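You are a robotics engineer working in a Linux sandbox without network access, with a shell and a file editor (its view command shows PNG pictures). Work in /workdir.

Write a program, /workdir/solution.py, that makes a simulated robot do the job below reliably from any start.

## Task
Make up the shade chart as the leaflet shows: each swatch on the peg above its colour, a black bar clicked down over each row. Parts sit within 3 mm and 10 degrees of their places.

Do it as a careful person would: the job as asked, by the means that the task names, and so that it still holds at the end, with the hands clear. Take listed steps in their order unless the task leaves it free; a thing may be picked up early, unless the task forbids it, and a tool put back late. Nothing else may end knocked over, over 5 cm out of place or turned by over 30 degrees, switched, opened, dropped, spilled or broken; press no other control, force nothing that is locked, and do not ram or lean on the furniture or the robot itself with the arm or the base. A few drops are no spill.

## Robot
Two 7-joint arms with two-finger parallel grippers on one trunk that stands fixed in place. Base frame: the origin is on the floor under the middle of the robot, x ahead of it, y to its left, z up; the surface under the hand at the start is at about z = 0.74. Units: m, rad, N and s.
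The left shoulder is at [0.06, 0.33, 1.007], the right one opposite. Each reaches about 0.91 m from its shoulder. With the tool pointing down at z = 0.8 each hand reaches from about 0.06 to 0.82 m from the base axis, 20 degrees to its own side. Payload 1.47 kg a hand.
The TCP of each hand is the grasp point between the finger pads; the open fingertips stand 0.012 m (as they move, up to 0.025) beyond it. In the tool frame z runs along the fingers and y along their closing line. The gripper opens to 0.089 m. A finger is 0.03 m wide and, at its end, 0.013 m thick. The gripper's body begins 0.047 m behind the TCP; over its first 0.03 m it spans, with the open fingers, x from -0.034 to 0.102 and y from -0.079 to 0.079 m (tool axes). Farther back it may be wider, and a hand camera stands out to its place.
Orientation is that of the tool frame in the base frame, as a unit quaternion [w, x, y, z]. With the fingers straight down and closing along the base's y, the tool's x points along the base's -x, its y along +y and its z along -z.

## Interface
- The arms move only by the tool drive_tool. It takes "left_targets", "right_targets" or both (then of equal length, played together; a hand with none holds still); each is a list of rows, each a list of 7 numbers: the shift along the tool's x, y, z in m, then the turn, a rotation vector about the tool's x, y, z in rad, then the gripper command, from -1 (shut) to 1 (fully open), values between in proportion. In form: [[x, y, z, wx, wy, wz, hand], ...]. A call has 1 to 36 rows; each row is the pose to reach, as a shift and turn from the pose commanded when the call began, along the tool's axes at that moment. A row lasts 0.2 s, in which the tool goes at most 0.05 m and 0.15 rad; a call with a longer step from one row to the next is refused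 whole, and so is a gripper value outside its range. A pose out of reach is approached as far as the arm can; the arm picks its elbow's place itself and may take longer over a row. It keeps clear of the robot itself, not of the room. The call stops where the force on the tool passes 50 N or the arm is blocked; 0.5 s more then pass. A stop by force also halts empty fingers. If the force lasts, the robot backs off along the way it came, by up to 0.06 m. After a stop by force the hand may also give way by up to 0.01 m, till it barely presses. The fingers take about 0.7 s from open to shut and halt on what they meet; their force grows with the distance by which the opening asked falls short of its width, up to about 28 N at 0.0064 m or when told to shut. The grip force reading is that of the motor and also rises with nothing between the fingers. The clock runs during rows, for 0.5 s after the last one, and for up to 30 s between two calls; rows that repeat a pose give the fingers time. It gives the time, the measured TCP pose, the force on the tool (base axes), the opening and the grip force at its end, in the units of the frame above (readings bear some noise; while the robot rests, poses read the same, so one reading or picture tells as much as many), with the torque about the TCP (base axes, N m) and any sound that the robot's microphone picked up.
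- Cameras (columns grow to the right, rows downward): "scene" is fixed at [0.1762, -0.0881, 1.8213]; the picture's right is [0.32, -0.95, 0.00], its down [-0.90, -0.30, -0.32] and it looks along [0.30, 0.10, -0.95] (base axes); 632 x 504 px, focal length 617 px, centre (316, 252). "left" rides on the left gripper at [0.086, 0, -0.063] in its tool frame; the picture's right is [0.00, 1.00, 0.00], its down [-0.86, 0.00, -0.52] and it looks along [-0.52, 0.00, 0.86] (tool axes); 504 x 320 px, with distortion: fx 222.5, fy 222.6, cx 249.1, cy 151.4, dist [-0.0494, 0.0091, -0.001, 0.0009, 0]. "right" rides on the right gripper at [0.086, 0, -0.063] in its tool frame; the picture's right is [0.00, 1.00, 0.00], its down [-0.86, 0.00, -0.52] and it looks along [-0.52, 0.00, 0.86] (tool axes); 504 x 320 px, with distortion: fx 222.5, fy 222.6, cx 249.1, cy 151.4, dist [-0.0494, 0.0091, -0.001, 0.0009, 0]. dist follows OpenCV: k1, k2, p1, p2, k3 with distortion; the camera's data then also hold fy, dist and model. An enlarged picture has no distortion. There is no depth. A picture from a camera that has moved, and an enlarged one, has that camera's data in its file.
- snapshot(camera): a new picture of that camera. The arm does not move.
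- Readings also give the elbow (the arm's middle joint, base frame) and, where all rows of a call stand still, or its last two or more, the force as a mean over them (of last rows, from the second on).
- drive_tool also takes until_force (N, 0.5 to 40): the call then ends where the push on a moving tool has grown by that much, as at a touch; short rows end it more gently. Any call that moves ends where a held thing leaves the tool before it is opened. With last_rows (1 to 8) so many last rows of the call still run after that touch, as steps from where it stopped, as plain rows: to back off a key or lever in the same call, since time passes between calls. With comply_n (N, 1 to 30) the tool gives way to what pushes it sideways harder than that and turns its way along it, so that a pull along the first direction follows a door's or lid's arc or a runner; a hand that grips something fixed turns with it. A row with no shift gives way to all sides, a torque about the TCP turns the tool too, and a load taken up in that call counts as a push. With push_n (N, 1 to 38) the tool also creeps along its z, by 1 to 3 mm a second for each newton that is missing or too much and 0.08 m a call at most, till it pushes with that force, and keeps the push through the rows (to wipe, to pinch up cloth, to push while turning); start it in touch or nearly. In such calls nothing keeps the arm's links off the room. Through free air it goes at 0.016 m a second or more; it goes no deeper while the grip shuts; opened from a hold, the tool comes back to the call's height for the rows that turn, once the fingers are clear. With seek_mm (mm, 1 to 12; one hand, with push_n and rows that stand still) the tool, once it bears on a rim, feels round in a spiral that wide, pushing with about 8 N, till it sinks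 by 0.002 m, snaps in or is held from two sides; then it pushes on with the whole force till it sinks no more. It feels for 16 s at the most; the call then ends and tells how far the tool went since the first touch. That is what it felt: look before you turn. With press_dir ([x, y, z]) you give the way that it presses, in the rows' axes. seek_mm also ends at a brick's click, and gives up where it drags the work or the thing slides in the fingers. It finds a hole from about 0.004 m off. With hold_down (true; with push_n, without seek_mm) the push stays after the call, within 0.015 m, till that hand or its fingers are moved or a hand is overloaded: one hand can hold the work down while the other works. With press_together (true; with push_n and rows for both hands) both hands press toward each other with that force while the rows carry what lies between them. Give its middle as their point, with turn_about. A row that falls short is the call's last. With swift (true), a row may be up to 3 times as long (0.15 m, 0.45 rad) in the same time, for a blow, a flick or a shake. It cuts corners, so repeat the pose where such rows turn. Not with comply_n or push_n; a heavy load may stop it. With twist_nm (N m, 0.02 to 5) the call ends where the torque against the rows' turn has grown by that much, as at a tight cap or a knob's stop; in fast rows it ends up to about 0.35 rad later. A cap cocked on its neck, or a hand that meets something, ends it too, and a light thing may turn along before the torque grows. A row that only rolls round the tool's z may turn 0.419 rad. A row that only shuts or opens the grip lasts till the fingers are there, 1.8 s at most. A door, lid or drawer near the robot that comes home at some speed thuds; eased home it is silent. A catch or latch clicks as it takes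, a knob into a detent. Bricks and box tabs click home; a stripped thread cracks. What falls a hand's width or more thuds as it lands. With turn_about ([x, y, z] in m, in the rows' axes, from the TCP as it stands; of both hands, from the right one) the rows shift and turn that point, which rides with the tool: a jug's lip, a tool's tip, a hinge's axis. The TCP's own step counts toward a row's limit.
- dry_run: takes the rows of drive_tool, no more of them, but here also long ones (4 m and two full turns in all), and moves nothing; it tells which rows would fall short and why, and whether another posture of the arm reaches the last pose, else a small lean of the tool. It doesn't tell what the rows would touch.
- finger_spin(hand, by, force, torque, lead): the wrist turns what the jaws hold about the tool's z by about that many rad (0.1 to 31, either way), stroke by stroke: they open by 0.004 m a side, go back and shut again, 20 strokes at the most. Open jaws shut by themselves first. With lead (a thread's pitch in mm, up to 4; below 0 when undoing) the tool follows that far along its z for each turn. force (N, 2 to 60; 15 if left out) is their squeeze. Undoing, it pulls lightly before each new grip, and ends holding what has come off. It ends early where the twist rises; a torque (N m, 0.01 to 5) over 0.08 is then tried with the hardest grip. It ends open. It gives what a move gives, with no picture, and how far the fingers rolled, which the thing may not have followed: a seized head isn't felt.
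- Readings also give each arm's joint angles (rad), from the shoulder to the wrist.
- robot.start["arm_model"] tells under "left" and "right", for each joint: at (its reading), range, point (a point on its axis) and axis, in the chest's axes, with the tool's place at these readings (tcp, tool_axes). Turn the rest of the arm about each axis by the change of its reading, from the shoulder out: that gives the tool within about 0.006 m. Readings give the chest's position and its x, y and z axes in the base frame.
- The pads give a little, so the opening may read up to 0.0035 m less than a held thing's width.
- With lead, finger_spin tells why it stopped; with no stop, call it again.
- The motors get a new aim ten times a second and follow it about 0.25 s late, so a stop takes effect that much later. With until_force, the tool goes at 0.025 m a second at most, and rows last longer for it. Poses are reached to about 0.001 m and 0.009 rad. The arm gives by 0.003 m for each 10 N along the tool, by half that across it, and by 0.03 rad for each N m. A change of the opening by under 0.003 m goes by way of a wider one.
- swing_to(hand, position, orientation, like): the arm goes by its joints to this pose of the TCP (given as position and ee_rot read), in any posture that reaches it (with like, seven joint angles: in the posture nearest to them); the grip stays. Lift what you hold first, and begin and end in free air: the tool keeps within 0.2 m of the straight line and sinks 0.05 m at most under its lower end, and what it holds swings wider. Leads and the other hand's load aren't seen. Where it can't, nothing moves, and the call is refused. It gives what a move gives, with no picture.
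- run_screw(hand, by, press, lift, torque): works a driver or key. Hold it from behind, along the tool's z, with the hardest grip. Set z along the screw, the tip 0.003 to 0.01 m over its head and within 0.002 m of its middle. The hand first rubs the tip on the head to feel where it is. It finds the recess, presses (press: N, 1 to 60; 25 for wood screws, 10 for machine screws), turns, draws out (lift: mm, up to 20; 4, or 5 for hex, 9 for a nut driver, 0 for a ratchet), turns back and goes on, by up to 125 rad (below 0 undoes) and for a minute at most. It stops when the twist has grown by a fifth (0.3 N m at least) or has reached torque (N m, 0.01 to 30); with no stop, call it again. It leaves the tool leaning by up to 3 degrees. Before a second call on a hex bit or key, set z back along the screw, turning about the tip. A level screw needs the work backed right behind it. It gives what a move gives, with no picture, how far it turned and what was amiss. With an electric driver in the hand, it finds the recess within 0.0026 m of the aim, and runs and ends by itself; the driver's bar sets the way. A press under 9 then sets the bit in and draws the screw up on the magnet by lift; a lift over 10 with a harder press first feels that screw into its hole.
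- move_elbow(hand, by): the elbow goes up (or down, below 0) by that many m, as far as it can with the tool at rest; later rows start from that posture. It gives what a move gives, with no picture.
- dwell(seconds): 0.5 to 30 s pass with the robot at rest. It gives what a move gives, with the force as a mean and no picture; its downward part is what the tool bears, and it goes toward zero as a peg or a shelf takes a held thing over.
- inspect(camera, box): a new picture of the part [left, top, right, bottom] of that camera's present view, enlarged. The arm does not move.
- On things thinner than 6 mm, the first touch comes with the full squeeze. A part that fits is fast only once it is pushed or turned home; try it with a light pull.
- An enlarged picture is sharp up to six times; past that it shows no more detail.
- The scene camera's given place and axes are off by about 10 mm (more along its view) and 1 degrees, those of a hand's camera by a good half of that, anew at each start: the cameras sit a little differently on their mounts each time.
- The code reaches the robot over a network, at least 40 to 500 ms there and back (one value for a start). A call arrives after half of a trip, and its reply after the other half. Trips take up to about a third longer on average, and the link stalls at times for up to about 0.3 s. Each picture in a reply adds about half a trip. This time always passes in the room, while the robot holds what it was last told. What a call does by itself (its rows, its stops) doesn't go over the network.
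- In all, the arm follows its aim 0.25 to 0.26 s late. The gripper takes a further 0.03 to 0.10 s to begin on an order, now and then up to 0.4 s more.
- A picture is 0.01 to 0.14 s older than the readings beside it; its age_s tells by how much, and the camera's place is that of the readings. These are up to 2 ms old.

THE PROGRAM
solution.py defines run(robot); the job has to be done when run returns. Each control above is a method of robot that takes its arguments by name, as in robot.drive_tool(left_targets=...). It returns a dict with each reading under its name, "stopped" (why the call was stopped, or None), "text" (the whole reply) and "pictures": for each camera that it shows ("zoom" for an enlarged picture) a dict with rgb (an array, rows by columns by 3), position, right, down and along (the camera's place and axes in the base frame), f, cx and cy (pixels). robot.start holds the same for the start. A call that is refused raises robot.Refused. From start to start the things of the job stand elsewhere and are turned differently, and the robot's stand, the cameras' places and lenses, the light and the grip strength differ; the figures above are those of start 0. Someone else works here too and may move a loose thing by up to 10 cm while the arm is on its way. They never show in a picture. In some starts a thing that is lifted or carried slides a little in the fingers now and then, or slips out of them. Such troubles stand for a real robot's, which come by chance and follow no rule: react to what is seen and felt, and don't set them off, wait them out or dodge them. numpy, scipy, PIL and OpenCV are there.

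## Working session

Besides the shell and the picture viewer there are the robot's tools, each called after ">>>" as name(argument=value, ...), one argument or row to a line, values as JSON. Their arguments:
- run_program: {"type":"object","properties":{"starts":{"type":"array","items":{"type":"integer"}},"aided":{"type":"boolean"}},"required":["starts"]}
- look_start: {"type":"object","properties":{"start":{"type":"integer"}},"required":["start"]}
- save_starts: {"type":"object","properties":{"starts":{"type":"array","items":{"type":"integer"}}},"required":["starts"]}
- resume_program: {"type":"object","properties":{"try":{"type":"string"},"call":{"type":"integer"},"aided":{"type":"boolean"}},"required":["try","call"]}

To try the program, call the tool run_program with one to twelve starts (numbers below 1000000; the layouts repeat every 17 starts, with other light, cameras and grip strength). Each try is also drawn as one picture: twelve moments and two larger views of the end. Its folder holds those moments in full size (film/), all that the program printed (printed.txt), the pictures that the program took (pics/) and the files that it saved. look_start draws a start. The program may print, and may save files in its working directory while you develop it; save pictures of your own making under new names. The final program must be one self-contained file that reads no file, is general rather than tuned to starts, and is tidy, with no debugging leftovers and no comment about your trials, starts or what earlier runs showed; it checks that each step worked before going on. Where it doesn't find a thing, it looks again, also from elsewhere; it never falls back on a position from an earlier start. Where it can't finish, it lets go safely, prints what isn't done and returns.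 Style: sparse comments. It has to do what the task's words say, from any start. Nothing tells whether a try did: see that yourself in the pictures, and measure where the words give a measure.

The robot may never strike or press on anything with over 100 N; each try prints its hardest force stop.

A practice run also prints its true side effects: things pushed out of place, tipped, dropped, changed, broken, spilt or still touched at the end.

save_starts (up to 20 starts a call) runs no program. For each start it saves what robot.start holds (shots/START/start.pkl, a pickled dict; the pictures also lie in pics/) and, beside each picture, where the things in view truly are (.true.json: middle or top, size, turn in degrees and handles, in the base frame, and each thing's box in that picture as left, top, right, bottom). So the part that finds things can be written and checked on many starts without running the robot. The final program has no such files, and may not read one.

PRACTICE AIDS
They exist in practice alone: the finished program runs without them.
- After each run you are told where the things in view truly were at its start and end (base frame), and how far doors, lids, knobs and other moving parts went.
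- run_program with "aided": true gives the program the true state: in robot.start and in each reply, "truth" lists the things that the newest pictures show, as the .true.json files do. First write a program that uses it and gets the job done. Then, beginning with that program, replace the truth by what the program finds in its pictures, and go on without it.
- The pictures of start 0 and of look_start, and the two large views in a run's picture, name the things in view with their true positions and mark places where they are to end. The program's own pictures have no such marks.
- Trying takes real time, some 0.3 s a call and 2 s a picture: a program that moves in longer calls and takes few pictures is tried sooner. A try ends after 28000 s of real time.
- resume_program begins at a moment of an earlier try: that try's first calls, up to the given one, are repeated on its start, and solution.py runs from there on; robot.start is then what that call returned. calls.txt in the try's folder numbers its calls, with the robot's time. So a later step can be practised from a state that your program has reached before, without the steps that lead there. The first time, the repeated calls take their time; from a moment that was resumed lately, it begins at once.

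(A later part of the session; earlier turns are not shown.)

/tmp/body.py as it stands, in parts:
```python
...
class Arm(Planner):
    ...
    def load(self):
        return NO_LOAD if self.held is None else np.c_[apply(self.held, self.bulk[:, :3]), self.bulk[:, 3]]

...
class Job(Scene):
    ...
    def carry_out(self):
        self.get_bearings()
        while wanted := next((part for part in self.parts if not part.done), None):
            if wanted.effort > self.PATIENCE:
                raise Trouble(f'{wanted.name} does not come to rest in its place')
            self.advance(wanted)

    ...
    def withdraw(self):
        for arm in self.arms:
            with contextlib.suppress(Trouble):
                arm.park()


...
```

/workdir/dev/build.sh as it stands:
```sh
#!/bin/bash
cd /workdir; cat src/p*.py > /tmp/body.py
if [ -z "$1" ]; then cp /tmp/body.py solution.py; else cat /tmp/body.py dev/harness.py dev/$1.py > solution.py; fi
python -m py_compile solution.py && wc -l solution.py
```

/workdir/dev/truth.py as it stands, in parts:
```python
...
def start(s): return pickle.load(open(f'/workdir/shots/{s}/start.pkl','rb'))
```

>>> run_program(
  starts=[114,110,109],
)

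```text
start 114: the program ran to its end; ended at 1134 s after 736 calls; force stops 0; side effects: none; picture: runs/033_start114/film.png
truly, at the start (base frame, m): shade board middle [0.518, -0.092, 0.759], turned -91.0 degrees; black swatch middle [0.443, 0.177, 0.746], turned 49.0 degrees; brown swatch middle [0.689, 0.352, 0.746], turned -60.0 degrees; beige swatch middle [0.361, 0.141, 0.746], turned 2.0 degrees; white swatch middle [0.53, 0.094, 0.746], turned 145.0 degrees; red swatch middle [0.723, 0.144, 0.746], turned 170.0 degrees; orange swatch middle [0.561, 0.372, 0.746], turned 121.0 degrees; yellow swatch middle [0.553, 0.191, 0.746], turned -6.0 degrees; pink swatch middle [0.465, 0.089, 0.746], turned 12.0 degrees; purple swatch middle [0.62, 0.072, 0.746], turned -87.0 degrees; blue swatch middle [0.412, 0.373, 0.746], turned -114.0 degrees; green swatch middle [0.721, 0.074, 0.746], turned -85.0 degrees; grey swatch middle [0.743, 0.235, 0.746], turned 165.0 degrees; clamp bar middle [0.471, -0.274, 0.754], turned 5.0 degrees; clamp bar middle [0.475, -0.316, 0.754], turned 5.0 degrees; clamp bar middle [0.693, -0.421, 0.744], turned 30.0 degrees
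truly, at the end (base frame, m): shade board middle [0.519, -0.092, 0.759], turned -91.0 degrees; black swatch middle [0.601, -0.025, 0.76], turned -91.0 degrees; brown swatch middle [0.6, -0.071, 0.76], turned -91.0 degrees; beige swatch middle [0.599, -0.117, 0.76], turned -91.0 degrees; white swatch middle [0.599, -0.163, 0.76], turned -91.0 degrees; red swatch middle [0.515, -0.024, 0.76], turned -91.0 degrees; orange swatch middle [0.514, -0.07, 0.76], turned -91.0 degrees; yellow swatch middle [0.513, -0.115, 0.76], turned -91.0 degrees; pink swatch middle [0.512, -0.161, 0.76], turned -92.0 degrees; purple swatch middle [0.429, -0.021, 0.76], turned -91.0 degrees; blue swatch middle [0.428, -0.068, 0.76], turned -91.0 degrees; green swatch middle [0.428, -0.113, 0.76], turned -91.0 degrees; grey swatch middle [0.426, -0.159, 0.76], turned -91.0 degrees; clamp bar middle [0.537, -0.092, 0.771], turned 89.0 degrees; clamp bar middle [0.451, -0.091, 0.771], turned 89.0 degrees; clamp bar middle [0.623, -0.094, 0.771], turned 89.0 degrees
t 1134.3 cpu 208 calls 736 pics 163 effort 2 1 1 1 1 1 1 1 1 9 1 1 2 2 2 10shift 10turn ['335:hover_over_seat:it slipped out of the fingers']

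start 110: the program ran to its end; ended at 1460 s after 750 calls; force stops 0; side effects: none; picture: runs/033_start110/film.png
truly, at the start (base frame, m): shade board middle [0.726, -0.091, 0.759], turned -90.0 degrees; black swatch middle [0.923, 0.234, 0.746], turned 136.0 degrees; brown swatch middle [0.672, 0.134, 0.746], turned -155.0 degrees; beige swatch middle [0.532, 0.182, 0.746], turned 167.0 degrees; white swatch middle [0.829, 0.088, 0.746], turned -67.0 degrees; red swatch middle [0.616, 0.409, 0.746], turned 36.0 degrees; orange swatch middle [0.7, 0.301, 0.746], turned -35.0 degrees; yellow swatch middle [0.739, 0.221, 0.746], turned -76.0 degrees; pink swatch middle [0.551, 0.082, 0.746], turned 71.0 degrees; purple swatch middle [0.614, 0.238, 0.746], turned 144.0 degrees; blue swatch middle [0.887, 0.368, 0.746], turned 77.0 degrees; green swatch middle [0.807, 0.168, 0.746], turned 93.0 degrees; grey swatch middle [0.565, 0.326, 0.746], turned -135.0 degrees; clamp bar middle [0.733, -0.265, 0.754], turned 2.0 degrees; clamp bar middle [0.713, -0.44, 0.744], turned -165.0 degrees; clamp bar middle [0.736, -0.349, 0.754], turned 2.0 degrees
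truly, at the end (base frame, m): shade board middle [0.726, -0.091, 0.759], turned -90.0 degrees; black swatch middle [0.806, -0.022, 0.76], turned -90.0 degrees; brown swatch middle [0.807, -0.069, 0.76], turned -90.0 degrees; beige swatch middle [0.807, -0.114, 0.76], turned -90.0 degrees; white swatch middle [0.807, -0.161, 0.76], turned -90.0 degrees; red swatch middle [0.721, -0.022, 0.76], turned -90.0 degrees; orange swatch middle [0.721, -0.068, 0.76], turned -91.0 degrees; yellow swatch middle [0.721, -0.114, 0.76], turned -90.0 degrees; pink swatch middle [0.721, -0.16, 0.76], turned -90.0 degrees; purple swatch middle [0.635, -0.023, 0.76], turned -90.0 degrees; blue swatch middle [0.635, -0.068, 0.76], turned -90.0 degrees; green swatch middle [0.635, -0.114, 0.76], turned -90.0 degrees; grey swatch middle [0.635, -0.161, 0.76], turned -89.0 degrees; clamp bar middle [0.744, -0.091, 0.771], turned 90.0 degrees; clamp bar middle [0.83, -0.091, 0.771], turned -90.0 degrees; clamp bar middle [0.658, -0.091, 0.771], turned 90.0 degrees
t 1460.2 cpu 209 calls 750 pics 145 effort 4 1 2 2 1 1 1 1 1 2 2 1 2 2 2 1shift []

start 109: the program ran to its end; ended at 941 s after 639 calls; force stops 0; side effects: none; picture: runs/033_start109/film.png
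truly, at the start (base frame, m): shade board middle [0.52, 0.0, 0.759], turned -86.0 degrees; black swatch middle [0.41, 0.342, 0.746], turned 132.0 degrees; brown swatch middle [0.503, 0.235, 0.746], turned 131.0 degrees; beige swatch middle [0.319, 0.269, 0.746], turned -176.0 degrees; white swatch middle [0.668, 0.26, 0.746], turned -169.0 degrees; red swatch middle [0.51, 0.317, 0.746], turned 13.0 degrees; orange swatch middle [0.74, 0.404, 0.746], turned 95.0 degrees; yellow swatch middle [0.598, 0.311, 0.746], turned -121.0 degrees; pink swatch middle [0.592, 0.192, 0.746], turned -126.0 degrees; purple swatch middle [0.325, 0.183, 0.746], turned 174.0 degrees; blue swatch middle [0.411, 0.468, 0.746], turned 104.0 degrees; green swatch middle [0.539, 0.447, 0.746], turned 46.0 degrees; grey swatch middle [0.416, 0.252, 0.746], turned 98.0 degrees; clamp bar middle [0.456, -0.338, 0.744], turned -149.0 degrees; clamp bar middle [0.463, -0.223, 0.754], turned 180.0 degrees; clamp bar middle [0.48, -0.252, 0.754], turned 0.0 degrees
truly, at the end (base frame, m): shade board middle [0.52, 0.0, 0.759], turned -86.0 degrees; black swatch middle [0.596, 0.074, 0.76], turned -86.0 degrees; brown swatch middle [0.6, 0.028, 0.76], turned -86.0 degrees; beige swatch middle [0.603, -0.018, 0.76], turned -86.0 degrees; white swatch middle [0.605, -0.064, 0.76], turned -86.0 degrees; red swatch middle [0.511, 0.068, 0.76], turned -86.0 degrees; orange swatch middle [0.513, 0.023, 0.76], turned -87.0 degrees; yellow swatch middle [0.516, -0.024, 0.76], turned -87.0 degrees; pink swatch middle [0.52, -0.07, 0.76], turned -86.0 degrees; purple swatch middle [0.425, 0.063, 0.76], turned -86.0 degrees; blue swatch middle [0.428, 0.016, 0.76], turned -86.0 degrees; green swatch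 middle [0.431, -0.029, 0.76], turned -87.0 degrees; grey swatch middle [0.434, -0.075, 0.76], turned -86.0 degrees; clamp bar middle [0.624, 0.007, 0.771], turned -86.0 degrees; clamp bar middle [0.538, 0.001, 0.771], turned -86.0 degrees; clamp bar middle [0.452, -0.005, 0.771], turned 94.0 degrees
t 941.5 cpu 200 calls 636 pics 140 effort 2 1 1 1 1 1 1 9 1 1 1 1 2 2 2 ['249:hover_over_seat:it slipped out of the fingers', '293:descend:it slipped out of the fingers']
```

```bash
cd /workdir/runs; for r in 033_start114 033_start110 033_start109; do echo == $r; grep -i "leant\|TROUBLE\|REFUSED\|POSTURE\|thud\|touch" $r/debug.txt | cut -c1-260 | head -20; grep -c snap $r/debug.txt; done; ls 033_start114 033_start114/film
```

```text
== 033_start114
[335 p71] NOTE swing_to ['swing', 'travel', 'go'] ['heard: thud'] 
[335 p71] TROUBLE in hover_over_seat Lost it slipped out of the fingers
[366 p84]   descend pick_up to -0.3 F [0.  0.4 0.9] off [-0.1  0.3] heard: thud
[382 p84]   descend set_down to -0.3 F [0.1 0.1 0.8] off [0.1 0.2] heard: thud
[460 p109]   descend pick_up to -0.3 F [ 0.1 -0.2  0. ] off [-0. -0.] heard: thud
13
== 033_start110
12
== 033_start109
[95 p27] REFUSED swing_to it found no way there; nothing moved {'hand': 'left', 'position': [0.3186947450863642, 0.275816069412841, 0.8295487780325056], 'orientation': [0.2671520360797932, 0.6701656643027084, -0.6318481677445426, 0.28332960474682956], 'like': 
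[96 p27] REFUSED swing_to it found no way there; nothing moved {'hand': 'left', 'position': [0.3186947450863642, 0.275816069412841, 0.8295487780325056], 'orientation': [0.2671520360797932, 0.6701656643027084, -0.6318481677445426, 0.28332960474682956], 'like': 
[97 p27] REFUSED swing_to it found no way there; nothing moved {'hand': 'left', 'position': [0.3186947450863642, 0.275816069412841, 0.8295487780325056], 'orientation': [0.2671520360797932, 0.6701656643027084, -0.6318481677445426, 0.28332960474682956], 'like': 
[249 p53] POSTURE [ 1.04  0.71 -0.48  1.45  0.35  1.07 -2.59] [0.836, 0.611, -0.497, 1.642, 0.339, 0.976, 0.639]
[249 p53] TROUBLE in hover_over_seat Lost it slipped out of the fingers
[293 p67] TROUBLE in descend Lost it slipped out of the fingers
13
033_start114:
calls.txt
debug.txt
film
film.png
log.pkl
pics
printed.txt
solution.py

033_start114/film:
00_0s.png
01_58s.png
02_96s.png
03_141s.png
04_199s.png
05_280s.png
06_357s.png
07_498s.png
08_688s.png
09_898s.png
10_1004s.png
11_1134s.png
```

View /workdir/runs/033_start114/film.png

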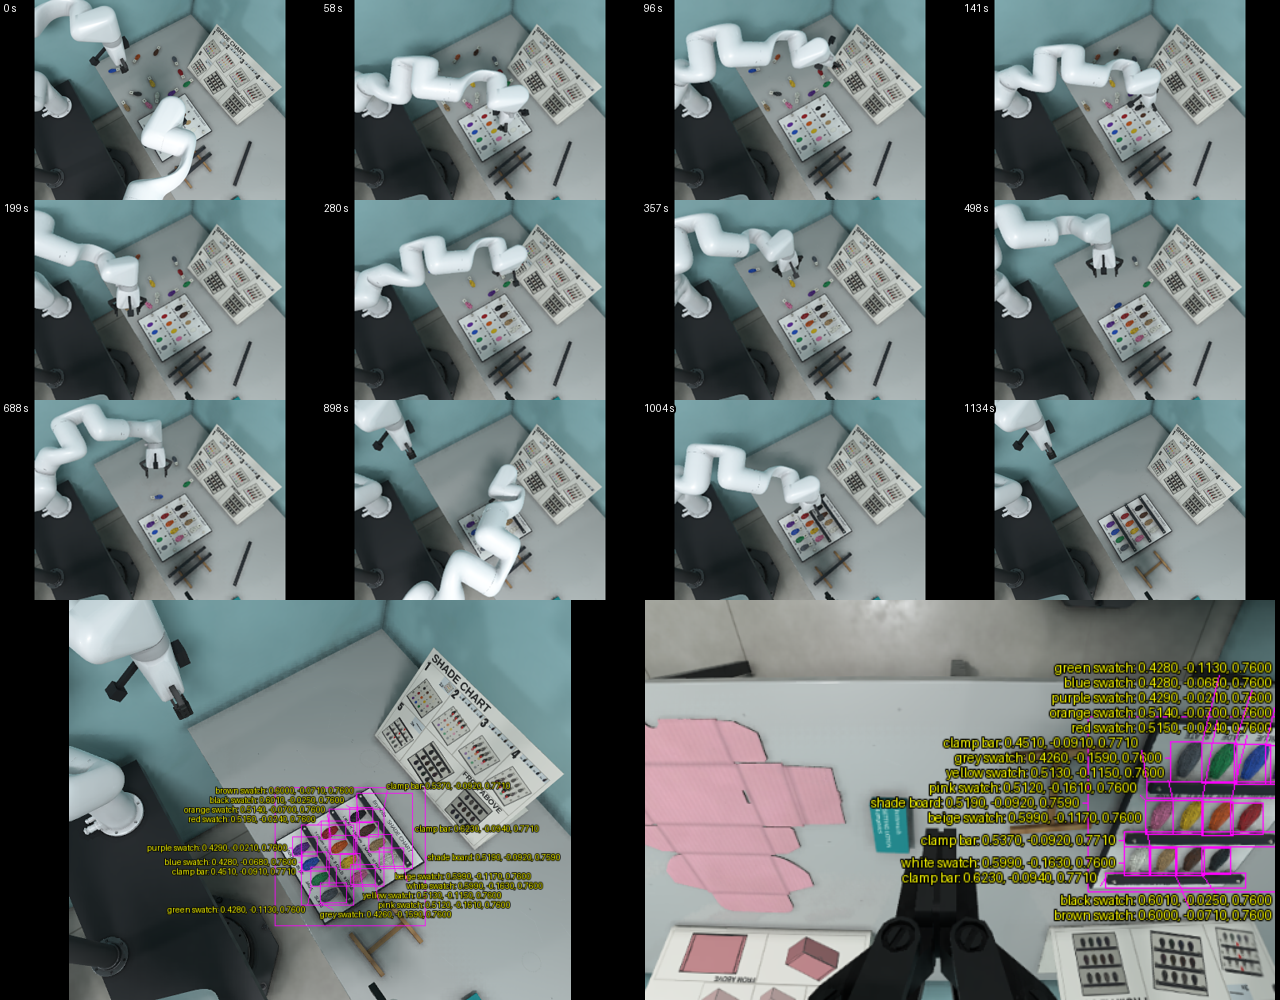

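```bash
cd /workdir; cat > dev/e15.py <<'E'

def experiment(robot):
    job = Job(robot)
    k = int(abs(robot.start['left_position'][0]) * 10000) % 3
    job.bars[k].unclicked = True; print('flagged', k)
    try:
        job.carry_out()
    except Trouble as trouble:
        print('Stopped', trouble)
    job.withdraw()
E
dev/build.sh e15; python - <<'E'
import pickle
for k in range(17):
    s=pickle.load(open(f'/workdir/shots/{k}/start.pkl','rb')); print(k,int(abs(s['left_position'][0])*10000)%3,end='; ')
E
```

```text
1671 solution.py
0 0; 1 0; 2 2; 3 0; 4 2; 5 2; 6 1; 7 1; 8 1; 9 0; 10 0; 11 0; 12 2; 13 2; 14 2; 15 0; 16 1; 
```

>>> run_program(
  starts=[68,77,82],
  aided=true,
)

```text
start 68: the program ran to its end; ended at 1101 s after 748 calls; force stops 0; side effects: none; picture: runs/034_start68/film.png
truly, at the start (base frame, m): shade board middle [0.504, -0.091, 0.759], turned -93.0 degrees; black swatch middle [0.775, 0.28, 0.746], turned 105.0 degrees; brown swatch middle [0.484, 0.096, 0.746], turned -176.0 degrees; beige swatch middle [0.398, 0.277, 0.746], turned -148.0 degrees; white swatch middle [0.636, 0.127, 0.746], turned -50.0 degrees; red swatch middle [0.527, 0.229, 0.746], turned -104.0 degrees; orange swatch middle [0.411, 0.369, 0.746], turned -77.0 degrees; yellow swatch middle [0.522, 0.295, 0.746], turned 91.0 degrees; pink swatch middle [0.618, 0.419, 0.746], turned -61.0 degrees; purple swatch middle [0.624, 0.221, 0.746], turned 88.0 degrees; blue swatch middle [0.637, 0.29, 0.746], turned -88.0 degrees; green swatch middle [0.746, 0.189, 0.746], turned -23.0 degrees; grey swatch middle [0.417, 0.095, 0.746], turned -34.0 degrees; clamp bar middle [0.488, -0.278, 0.754], turned 3.0 degrees; clamp bar middle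 [0.49, -0.32, 0.754], turned 3.0 degrees; clamp bar middle [0.481, -0.433, 0.75], turned -144.0 degrees
truly, at the end (base frame, m): shade board middle [0.504, -0.092, 0.759], turned -93.0 degrees; black swatch middle [0.589, -0.027, 0.76], turned -93.0 degrees; brown swatch middle [0.586, -0.073, 0.76], turned -93.0 degrees; beige swatch middle [0.584, -0.119, 0.76], turned -94.0 degrees; white swatch middle [0.58, -0.165, 0.76], turned -94.0 degrees; red swatch middle [0.503, -0.023, 0.76], turned -93.0 degrees; orange swatch middle [0.5, -0.068, 0.76], turned -93.0 degrees; yellow swatch middle [0.498, -0.115, 0.76], turned -93.0 degrees; pink swatch middle [0.494, -0.161, 0.76], turned -93.0 degrees; purple swatch middle [0.417, -0.017, 0.76], turned -93.0 degrees; blue swatch middle [0.415, -0.064, 0.76], turned -93.0 degrees; green swatch middle [0.412, -0.109, 0.76], turned -94.0 degrees; grey swatch middle [0.41, -0.156, 0.76], turned -93.0 degrees; clamp bar middle [0.522, -0.093, 0.771], turned 87.0 degrees; clamp bar middle [0.608, -0.097, 0.771], turned 87.0 degrees; clamp bar middle [0.436, -0.088, 0.771], turned 87.0 degrees
flagged 2
t 1100.8 cpu 223 calls 748 pics 139 effort 2 1 1 1 1 1 1 3 1 1 1 1 2 2 3 8shift []

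start 77: the program ran to its end; ended at 1601 s after 892 calls; force stops 0; side effects: none; picture: runs/034_start77/film.png
truly, at the start (base frame, m): shade board middle [0.659, -0.097, 0.759], turned -91.0 degrees; black swatch middle [0.677, 0.211, 0.746], turned -81.0 degrees; brown swatch middle [0.822, 0.112, 0.746], turned -113.0 degrees; beige swatch middle [0.547, 0.083, 0.746], turned -119.0 degrees; white swatch middle [0.776, 0.308, 0.746], turned 179.0 degrees; red swatch middle [0.576, 0.163, 0.746], turned 35.0 degrees; orange swatch middle [0.605, 0.262, 0.746], turned -99.0 degrees; yellow swatch middle [0.772, 0.188, 0.746], turned 39.0 degrees; pink swatch middle [0.734, 0.077, 0.746], turned 57.0 degrees; purple swatch middle [0.551, 0.374, 0.746], turned -97.0 degrees; blue swatch middle [0.917, 0.319, 0.746], turned -64.0 degrees; green swatch middle [0.635, 0.077, 0.746], turned 92.0 degrees; grey swatch middle [0.689, 0.37, 0.746], turned -128.0 degrees; clamp bar middle [0.713, -0.267, 0.754], turned -1.0 degrees; clamp bar middle [0.712, -0.308, 0.754], turned -1.0 degrees; clamp bar middle [0.639, -0.408, 0.744], turned -33.0 degrees
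truly, at the end (base frame, m): shade board middle [0.659, -0.097, 0.759], turned -91.0 degrees; black swatch middle [0.74, -0.029, 0.76], turned -91.0 degrees; brown swatch middle [0.74, -0.075, 0.76], turned -91.0 degrees; beige swatch middle [0.739, -0.121, 0.76], turned -92.0 degrees; white swatch middle [0.738, -0.166, 0.76], turned -92.0 degrees; red swatch middle [0.654, -0.028, 0.76], turned -91.0 degrees; orange swatch middle [0.654, -0.073, 0.76], turned -91.0 degrees; yellow swatch middle [0.653, -0.12, 0.76], turned -92.0 degrees; pink swatch middle [0.652, -0.165, 0.76], turned -91.0 degrees; purple swatch middle [0.568, -0.026, 0.76], turned -91.0 degrees; blue swatch middle [0.568, -0.072, 0.76], turned -91.0 degrees; green swatch middle [0.567, -0.118, 0.76], turned -91.0 degrees; grey swatch middle [0.566, -0.165, 0.76], turned -91.0 degrees; clamp bar middle [0.763, -0.098, 0.771], turned 89.0 degrees; clamp bar middle [0.677, -0.097, 0.771], turned -91.0 degrees; clamp bar middle [0.591, -0.095, 0.771], turned 89.0 degrees
flagged 1
t 1601.0 cpu 247 calls 890 pics 166 effort 2 1 1 2 1 1 2 2 1 3 1 1 2 3 2 10shift []

start 82: the program ran to its end; ended at 5909 s after 2608 calls; force stops 0; side effects: none; picture: runs/034_start82/film.png
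truly, at the start (base frame, m): shade board middle [0.418, -0.084, 0.759], turned -90.0 degrees; black swatch middle [0.212, 0.136, 0.746], turned 152.0 degrees; brown swatch middle [0.486, 0.179, 0.746], turned -98.0 degrees; beige swatch middle [0.693, 0.176, 0.746], turned 112.0 degrees; white swatch middle [0.556, 0.167, 0.746], turned 2.0 degrees; red swatch middle [0.235, 0.389, 0.746], turned -105.0 degrees; orange swatch middle [0.476, 0.381, 0.746], turned 18.0 degrees; yellow swatch middle [0.351, 0.375, 0.746], turned -41.0 degrees; pink swatch middle [0.388, 0.19, 0.746], turned -97.0 degrees; purple swatch middle [0.294, 0.166, 0.746], turned 10.0 degrees; blue swatch middle [0.379, 0.094, 0.746], turned 65.0 degrees; green swatch middle [0.473, 0.099, 0.746], turned -156.0 degrees; grey swatch middle [0.445, 0.273, 0.746], turned -146.0 degrees; clamp bar middle [0.458, -0.266, 0.754], turned -8.0 degrees; clamp bar middle [0.3, -0.42, 0.744], turned 10.0 degrees; clamp bar middle [0.316, -0.313, 0.754], turned 1.0 degrees
truly, at the end (base frame, m): shade board middle [0.436, -0.077, 0.759], turned -95.0 degrees; black swatch middle [0.522, -0.017, 0.76], turned -92.0 degrees; brown swatch middle [0.536, -0.091, 0.765], turned 36.0 degrees; white swatch middle [0.411, 0.116, 0.746], turned -102.0 degrees; red swatch middle [0.533, 0.146, 0.746], turned 28.0 degrees; orange swatch middle [0.432, -0.053, 0.76], turned -95.0 degrees; yellow swatch middle [0.428, -0.1, 0.76], turned -94.0 degrees; pink swatch middle [0.424, -0.145, 0.76], turned -95.0 degrees; purple swatch middle [0.351, -0.001, 0.76], turned -94.0 degrees; blue swatch middle [0.347, -0.046, 0.76], turned -94.0 degrees; green swatch middle [0.476, 0.139, 0.746], turned -151.0 degrees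; grey swatch middle [0.339, -0.138, 0.76], turned -94.0 degrees; clamp bar middle [0.458, -0.266, 0.754], turned -8.0 degrees; clamp bar middle [0.3, -0.42, 0.744], turned 10.0 degrees; clamp bar middle [0.316, -0.313, 0.754], turned 1.0 degrees; teal lotion carton middle [0.38, -0.545, 0.749], turned -2.0 degrees
flagged 2
Stopped swatch 2 does not come to rest in its place
t 5909.4 cpu 2438 calls 2607 pics 925 effort 2 37 10 33 1 1 1 1 5 1 1 1 1 0 0 12shift 12shift 2shift 4shift ['237:survey:it was not found', '283:pick_up:the fingers closed to 0.000 m', '397:survey:it was not found', '442:pick_up:the fingers closed to 0.000 m', '529:survey:it was not found', '612:survey:it was not found']
```

```bash
cd /workdir/runs/034_start82; grep -v "match<review\|follow_board\|fit examine\|fit_bar<find" debug.txt | cut -c1-250 | head -190
```

```text
[12 p4] cal right [-0.0039  0.0038 -0.0128 -0.0038  0.0037 -0.004 ] board [ 0.4172 -0.0853  0.7535] 0.002 true shade d [0.8 1.3 0. ] yaw -0.1 tilt 0
[23 p9] cal left [-0.0066  0.0015  0.0039  0.007   0.002  -0.0013] board [ 0.4181 -0.0846  0.7539] 0.002 true shade d [-0.1  0.6  0. ] yaw -0.1 tilt 0
[26 p10] wall 0.494 leaflet [ 0.6191 -0.0162  0.74  ] 0.03
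[26 p10] === swatch 1 effort 0 t=82.0
[26 p10] survey leads []
[26 p10] review
[103 p41] surveyed swatch 1:[0.202 0.115 0.74 ] swatch 2:[0.509 0.175 0.74 ] swatch 3:None swatch 4:[0.556 0.19  0.74 ] swatch 5:[0.257 0.382 0.74 ] swatch 6:[0.469 0.403 0.74 ] swatch 7:[0.366 0.392 0.74 ] swatch 8:[0.411 0.19  0.741] swatch 9:[0.29
[103 p41] --- done False
[103 p41] === swatch 1 effort 1 t=308.9
[103 p41] handle swatch 1 to_seat True at [0.2016 0.115  0.74  ] up [0. 0. 1.]
[103 p41] chose right seat least penalty 0.0
[105 p42]   fit match<pick_up q 0.91 shift [ 0.1 -0.3  0.2] [0.2 0.3 0.4] true black d [-0.6  0.  -0.3] yaw -0.8 tilt 0
[110 p42]   descend pick_up to 0.1 F [0.3 0.2 0.9] off [ 0.9 -0.3] 
[111 p42] picked right seat opening 0.0165 held [ 2.3  0.  27.1] lean 0 cam side -1.0
[111 p42] put_on
[111 p42] hover_over_seat
[116 p43]   descend hover_over_seat to 19.6 F [-0.7 -0.4 -0.5] off [-1.7  0.9] 
[118 p45]   fit measure_hold<hover_over_seat q 0.71 shift [-1.8 -0.7 -0. ] [ 0.  -1.2  0.3] true black d [0.3 0.4 0.2] yaw -0.4 tilt 1
[125 p45]   descend put_on to 0.6 F [ 0.  -0.1  0.4] off [ 0.  -0.3] 
[130 p46]   fit match<put_on q 0.96 shift [ 0.1 -0.6  0.5] [0.2 0.2 0.3] true black d [ 0.6  1.1 -0.4] yaw -0.4 tilt 0
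[130 p46] --- done True
[130 p46] === swatch 2 effort 0 t=343.4
[130 p46] handle swatch 2 to_seat True at [0.5091 0.1746 0.74  ] up [0. 0. 1.]
[130 p46] chose right seat least penalty 0.0
[132 p47]   fit match<pick_up q 0.88 shift [-0.6 -0.2  0.2] [ 0.   0.1 -0.7] true brown d [ 0.1  1.5 -0.2] yaw -0.3 tilt 0
[137 p47]   descend pick_up to -0.1 F [-0.2 -0.7  0.5] off [ 0.2 -0.3] 
[138 p47] picked right seat opening 0.016 held [ 2.8  0.  27. ] lean 0 cam side -1.0
[138 p47] put_on
[138 p47] hover_over_seat
[143 p48]   descend hover_over_seat to 19.5 F [-0.2 -0.6 -0.7] off [-0.1 -0. ] 
[145 p50]   fit measure_hold<hover_over_seat q 0.82 shift [ 0.5 -0.8 -0. ] [ 0.  -0.6  0.1] true brown d [0.3 1.4 0.9] yaw -0.3 tilt 0
[152 p50]   descend put_on to 0.2 F [0.2 2.3 2.8] off [ 0.3 -0.1] 
[157 p51]   fit match<put_on q 0.95 shift [-0.6 -0.2  0.5] [0.1 0.3 0.4] true brown d [ 0.6  1.2 -0.5] yaw -0.5 tilt 0
[157 p51] --- done True
[157 p51] === swatch 3 effort 0 t=374.1
[157 p51] survey leads []
[157 p51] review
[237 p83] TROUBLE in survey Lost it was not found
[237 p83] let_go
[237 p83] --- done False
[237 p83] === swatch 3 effort 3 t=599.2
[237 p83] survey leads []
[237 p83] review
[267 p97] surveyed swatch 3:[0.556 0.19  0.74 ] swatch 4:[ 0.521 -0.061  0.771] swatch 5:[0.258 0.382 0.74 ] swatch 6:[0.469 0.403 0.74 ] swatch 7:[0.367 0.391 0.74 ] swatch 8:[0.411 0.187 0.74 ] swatch 9:[0.29  0.188 0.74 ] swatch 10:[0.358 0.103 0.
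[267 p97] --- done False
[267 p97] === swatch 3 effort 4 t=686.8
[267 p97] handle swatch 4 to_seat False at [ 0.5214 -0.0612  0.7714] up [ 0.3781  0.0568 -0.924 ]
[273 p100] examined swatch 4 at [ 0.5216 -0.0624  0.7655] up [ 0.0583  0.0136 -0.9982] done False true brown d [46.2  0.4  0.9] yaw 179.7 tilt 0
[273 p100] chose left shift least penalty 1.1
[275 p101]   fit match<pick_up q 0.72 shift [-0.1  0.1 -0.2] [ 0.1 -0.3  0.3] true brown d [46.3  0.2  0.9] yaw -180.0 tilt 0
[280 p101]   descend pick_up to 0.7 F [-0.3 -0.1 -0.1] off [0.4 0.2] 
[283 p101] TROUBLE in pick_up Lost the fingers closed to 0.000 m
[283 p101] let_go
[286 p101] --- done False
[286 p101] === swatch 3 effort 7 t=716.2
[286 p101] handle swatch 3 to_seat True at [0.5557 0.1897 0.74  ] up [0. 0. 1.]
[293 p104] examined swatch 3 at [0.5559 0.1907 0.7398] up [ 0.0313 -0.0016  0.9995] done False true white d [-0.4  1.3  1. ] yaw -1.5 tilt 0
[293 p104] chose left seat least penalty 0.0
[295 p105]   fit match<pick_up q 0.95 shift [ 0.1 -0.2 -0.1] [-0.   0.2 -0.2] true white d [-0.5  1.4  1. ] yaw -1.3 tilt 0
[300 p105]   descend pick_up to 0.2 F [-0.7 -0.9  0.2] off [-0.7 -1.3] 
[301 p105] picked left seat opening 0.0165 held [-3.4  0.  30.1] lean 10 cam side -1.0
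[301 p105] put_on
[301 p105] hover_over_seat
[306 p106]   descend hover_over_seat to 19.9 F [-0.8 -0.3  0.4] off [ 0.7 -0.2] 
[308 p108]   fit measure_hold<hover_over_seat q 0.82 shift [ 0.1 -0.3  0.1] [ 0.1 -2.1  0.6] true white d [-0.5  0.6  0.1] yaw -0.7 tilt 3
[315 p108]   descend put_on to 0.3 F [0.8 0.3 2.3] off [ 0.3 -0.4] 
[320 p109]   fit match<put_on q 0.92 shift [ 0.  -0.3 -0.2] [ 0.1 -0.   0.5] true white d [-0.   0.5  0.3] yaw -0.6 tilt 0
[320 p109] --- done True
[320 p109] === swatch 4 effort 0 t=763.0
[320 p109] survey leads []
[320 p109] review
[397 p141] TROUBLE in survey Lost it was not found
[397 p141] let_go
[397 p141] --- done False
[397 p141] === swatch 4 effort 3 t=988.1
[397 p141] survey leads []
[397 p141] review
[426 p155] surveyed swatch 4:[ 0.522 -0.061  0.77 ] swatch 5:[0.258 0.382 0.74 ] swatch 6:[0.47  0.403 0.74 ] swatch 7:[0.367 0.391 0.74 ] swatch 8:[0.41  0.187 0.74 ] swatch 9:[0.29  0.188 0.74 ] swatch 10:[0.358 0.103 0.74 ] swatch 11:[0.48  0.082 
[426 p155] --- done False
[426 p155] === swatch 4 effort 4 t=1072.5
[426 p155] handle swatch 4 to_seat True at [ 0.5216 -0.0614  0.7704] up [ 0.2818  0.0863 -0.9556]
[432 p158] examined swatch 4 at [ 0.5216 -0.0624  0.7655] up [ 0.05    0.0182 -0.9986] done False true brown d [46.3 -0.2  0.7] yaw -178.7 tilt 0
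[432 p158] chose left shift least penalty 8.1
[434 p159]   fit match<pick_up q 0.68 shift [-0.1 -0.  -0. ] [ 0.1 -0.3 -1.9] true brown d [46.4  0.5  0.6] yaw 179.4 tilt 0
[439 p159]   descend pick_up to -0.5 F [ 0.2 -0.2 -0.3] off [-0.1 -0.7] 
[442 p159] TROUBLE in pick_up Lost the fingers closed to 0.000 m
[442 p159] let_go
[445 p159] --- done False
[445 p159] === swatch 4 effort 7 t=1102.2
[445 p159] survey leads [array([ 0.5556, -0.0633])]
[445 p159] review
[529 p192] TROUBLE in survey Lost it was not found
[529 p192] let_go
[529 p192] --- done False
[529 p192] === swatch 4 effort 10 t=1322.3
[529 p192] survey leads [array([ 0.5556, -0.0633])]
[529 p192] review
[612 p225] TROUBLE in survey Lost it was not found
[612 p225] let_go
[612 p225] --- done False
[612 p225] === swatch 4 effort 13 t=1549.1
[612 p225] survey leads [array([ 0.5556, -0.0633])]
[612 p225] review
[694 p258] TROUBLE in survey Lost it was not found
[694 p258] let_go
[694 p258] --- done False
[694 p258] === swatch 4 effort 16 t=1783.6
[694 p258] survey leads [array([ 0.5556, -0.0633])]
[694 p258] review
[714 p268] surveyed swatch 4:[ 0.522 -0.061  0.771] swatch 5:[0.258 0.382 0.74 ] swatch 6:[0.47  0.403 0.74 ] swatch 7:[0.367 0.391 0.74 ] swatch 8:[0.411 0.187 0.74 ] swatch 9:[0.29  0.188 0.74 ] swatch 10:[0.358 0.103 0.74 ] swatch 11:[0.481 0.08  
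[714 p268] --- done False
[714 p268] === swatch 4 effort 17 t=1829.9
[714 p268] handle swatch 4 to_seat True at [ 0.5216 -0.0613  0.7706] up [ 0.3003  0.1169 -0.9467]
[720 p271] examined swatch 4 at [ 0.5216 -0.0625  0.7656] up [ 0.0225  0.0093 -0.9997] done False true brown d [46.5  0.5  0.2] yaw 179.8 tilt 0
[720 p271] chose left shift least penalty 7.8
[722 p272]   fit match<pick_up q 0.80 shift [0.7 0.4 0.8] [ 0.1 -0.9  0.1] true brown d [45.9  0.1 -1. ] yaw 180.0 tilt 0
[727 p272]   descend pick_up to -0.1 F [0.4 0.6 0.8] off [-0.2  0.2] 
[730 p272] TROUBLE in pick_up Lost the fingers closed to 0.000 m
[730 p272] let_go
[733 p272] --- done False
[733 p272] === swatch 4 effort 20 t=1859.0
[733 p272] survey leads [array([ 0.5547, -0.0611])]
[733 p272] review
[799 p297] POSTURE [ 1.    0.02 -0.85  2.2   0.36  0.89  1.18] [0.646, 0.019, -0.494, 2.19, 0.351, 0.89, 1.178]
[818 p305] TROUBLE in survey Lost it was not found
[818 p305] let_go
[818 p305] --- done False
[818 p305] === swatch 4 effort 23 t=2092.4
[818 p305] survey leads [array([ 0.5547, -0.0611])]
[818 p305] review
[901 p338] TROUBLE in survey Lost it was not found
[901 p338] let_go
[901 p338] --- done False
[901 p338] === swatch 4 effort 26 t=2326.9
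[901 p338] survey leads [array([ 0.5547, -0.0611])]
[901 p338] review
[983 p371] TROUBLE in survey Lost it was not found
[983 p371] let_go
[983 p371] --- done False
[983 p371] === swatch 4 effort 29 t=2561.4
[983 p371] survey leads [array([ 0.5547, -0.0611])]
[983 p371] review
[1003 p381] surveyed swatch 4:[0.458 0.253 0.74 ] swatch 5:[0.258 0.382 0.74 ] swatch 6:[0.47  0.403 0.74 ] swatch 7:[0.367 0.391 0.74 ] swatch 8:[0.41  0.187 0.74 ] swatch 9:[0.29  0.188 0.74 ] swatch 10:[0.358 0.103 0.74 ] swatch 11:[0.482 0.079 0.
[1003 p381] --- done False
[1003 p381] === swatch 4 effort 30 t=2615.1
[1003 p381] handle swatch 12 to_seat False at [ 0.5223 -0.0614  0.7576] up [0.0454 0.0231 0.9987]
[1009 p384] examined swatch 12 at [ 0.5217 -0.0619  0.7538] up [0.0117 0.0173 0.9998] done False true brown d [-0.6  0.4  0.5] yaw -1.0 tilt 0
[1009 p384] chose left shift least penalty 12.2
[1011 p385]   fit match<pick_up q 0.93 shift [-0.4 -0.3  0.7] [ 0.1  0.4 -0.2] true brown d [-0.2  0.6 -0.4] yaw -0.8 tilt 0
[1016 p385]   descend pick_up to -0.5 F [ 0.1 -0.1 -0.3] off [-0.7 -0.2] 
[1017 p385] picked left shift opening 0.0165 held [-0.5  0.2 26.7] lean 1 cam side -1.0
[1017 p385] set_down
[1024 p385]   descend set_down to 0.5 F [-0.6  1.1  0.4] off [-0.2  0.3] 
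[1027 p385] --- done False
[1027 p385] === swatch 4 effort 31 t=2654.8
[1027 p385] handle swatch 4 to_seat True at [0.4583 0.2534 0.74  ] up [0. 0. 1.]
[1035 p388] examined swatch 4 at [0.4589 0.254  0.74  ] up [0.0127 0.0286 0.9995] done False true grey d [-0.5 -0.2  0.3] yaw -1.4 tilt 0
[1035 p388] chose left seat least penalty 0.0
[1038 p389]   fit match<pick_up q 0.89 shift [ 0.  -0.2  0.3] [-0.1  0.1 -0.4] true grey d [-0.5 -0.2 -0. ] yaw -0.9 tilt 0
[1043 p389]   descend pick_up to 0.4 F [ 0.5 -0.5 -0.5] off [1.  0.4] 
[1044 p389] picked left seat opening 0.0163 held [ 2.7  0.  27.6] lean 2 cam side -1.0
[1044 p389] put_on
[1044 p389] hover_over_seat
[1053 p390]   descend hover_over_seat to 19.1 F [-0.1 -0.2 -0.5] off [-1.8 -0.8] 
[1055 p392]   fit measure_hold<hover_over_seat q 0.74 shift [-0.2 -0.3 -0. ] [ 0.  -0.1  0.5] true grey d [-0.6  0.5  0.1] yaw -0.7 tilt 2
[1062 p392]   descend put_on to 0.6 F [0.1 0.3 0.8] off [ 0.1 -0.2] 
[1067 p393]   fit match<put_on q 0.95 shift [-0.9 -0.1  0.5] [ 0.1 -0.1  0.1] true grey d [-0.1  0.4 -0.3] yaw -0.3 tilt 0
[1067 p393] --- done True
[1067 p393] === swatch 5 effort 0 t=2714.5
[1067 p393] handle swatch 5 to_seat True at [0.2578 0.3824 0.74  ] up [0. 0. 1.]
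[1067 p393] chose left seat least penalty 0.0
[1070 p394]   fit match<pick_up q 0.94 shift [-0.3  0.2 -0.1] [-0.1  0.1  0.3] true red d [-0.5  0.3  0. ] yaw -0.2 tilt 0
[1075 p394]   descend pick_up to 0.2 F [-0.3 -0.2  0.1] off [-0.9  0.2] 
[1076 p394] picked left seat opening 0.0165 held [-7.9  0.  30.6] lean 23 cam side -0.9
[1076 p394] put_on
[1076 p394] hover_over_seat
[1086 p395]   descend hover_over_seat to 19.6 F [ 0.  -0.2  0. ] off [0.8 0.4] 
[1088 p397]   fit measure_hold<hover_over_seat q 0.86 shift [-0.7 -0.7  0.1] [0.3 1.  0.7] true red d [-0.5  0.7 -0.1] yaw 0.1 tilt 1
[1095 p397]   descend put_on to 0.5 F [ 0.5 -0.7  0.4] off [0.  0.2] 
[1100 p398]   fit match<put_on q 0.97 shift [0.1 0.5 0.1] [0.1 0.2 0.6] true red d [-0.5  0.7 -0. ] yaw -0.6 tilt 0
[1100 p398] --- done True
[1100 p398] === swatch 6 effort 0 t=2758.1
[1100 p398] handle swatch 6 to_seat True at [0.4697 0.4032 0.74  ] up [0. 0. 1.]
[1100 p398] chose left seat least penalty 0.0
[1102 p399]   fit match<pick_up q 0.93 shift [-0.6 -0.1  0.2] [0.1 0.2 1.3] true orange d [ 0.5  1.1 -0.3] yaw -0.5 tilt 0
[1107 p399]   descend pick_up to -0.1 F [0.3 0.2 0.6] off [-0.6  0.5] 
[1108 p399] picked left seat opening 0.0158 held [ 3.1  0.  26.9] lean 1 cam side -1.0
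[1108 p399] put_on
[1108 p399] hover_over_seat
[1113 p400]   descend hover_over_seat to 20.0 F [ 0.3 -0.7  0.5] off [-0.4  0.8] 
```

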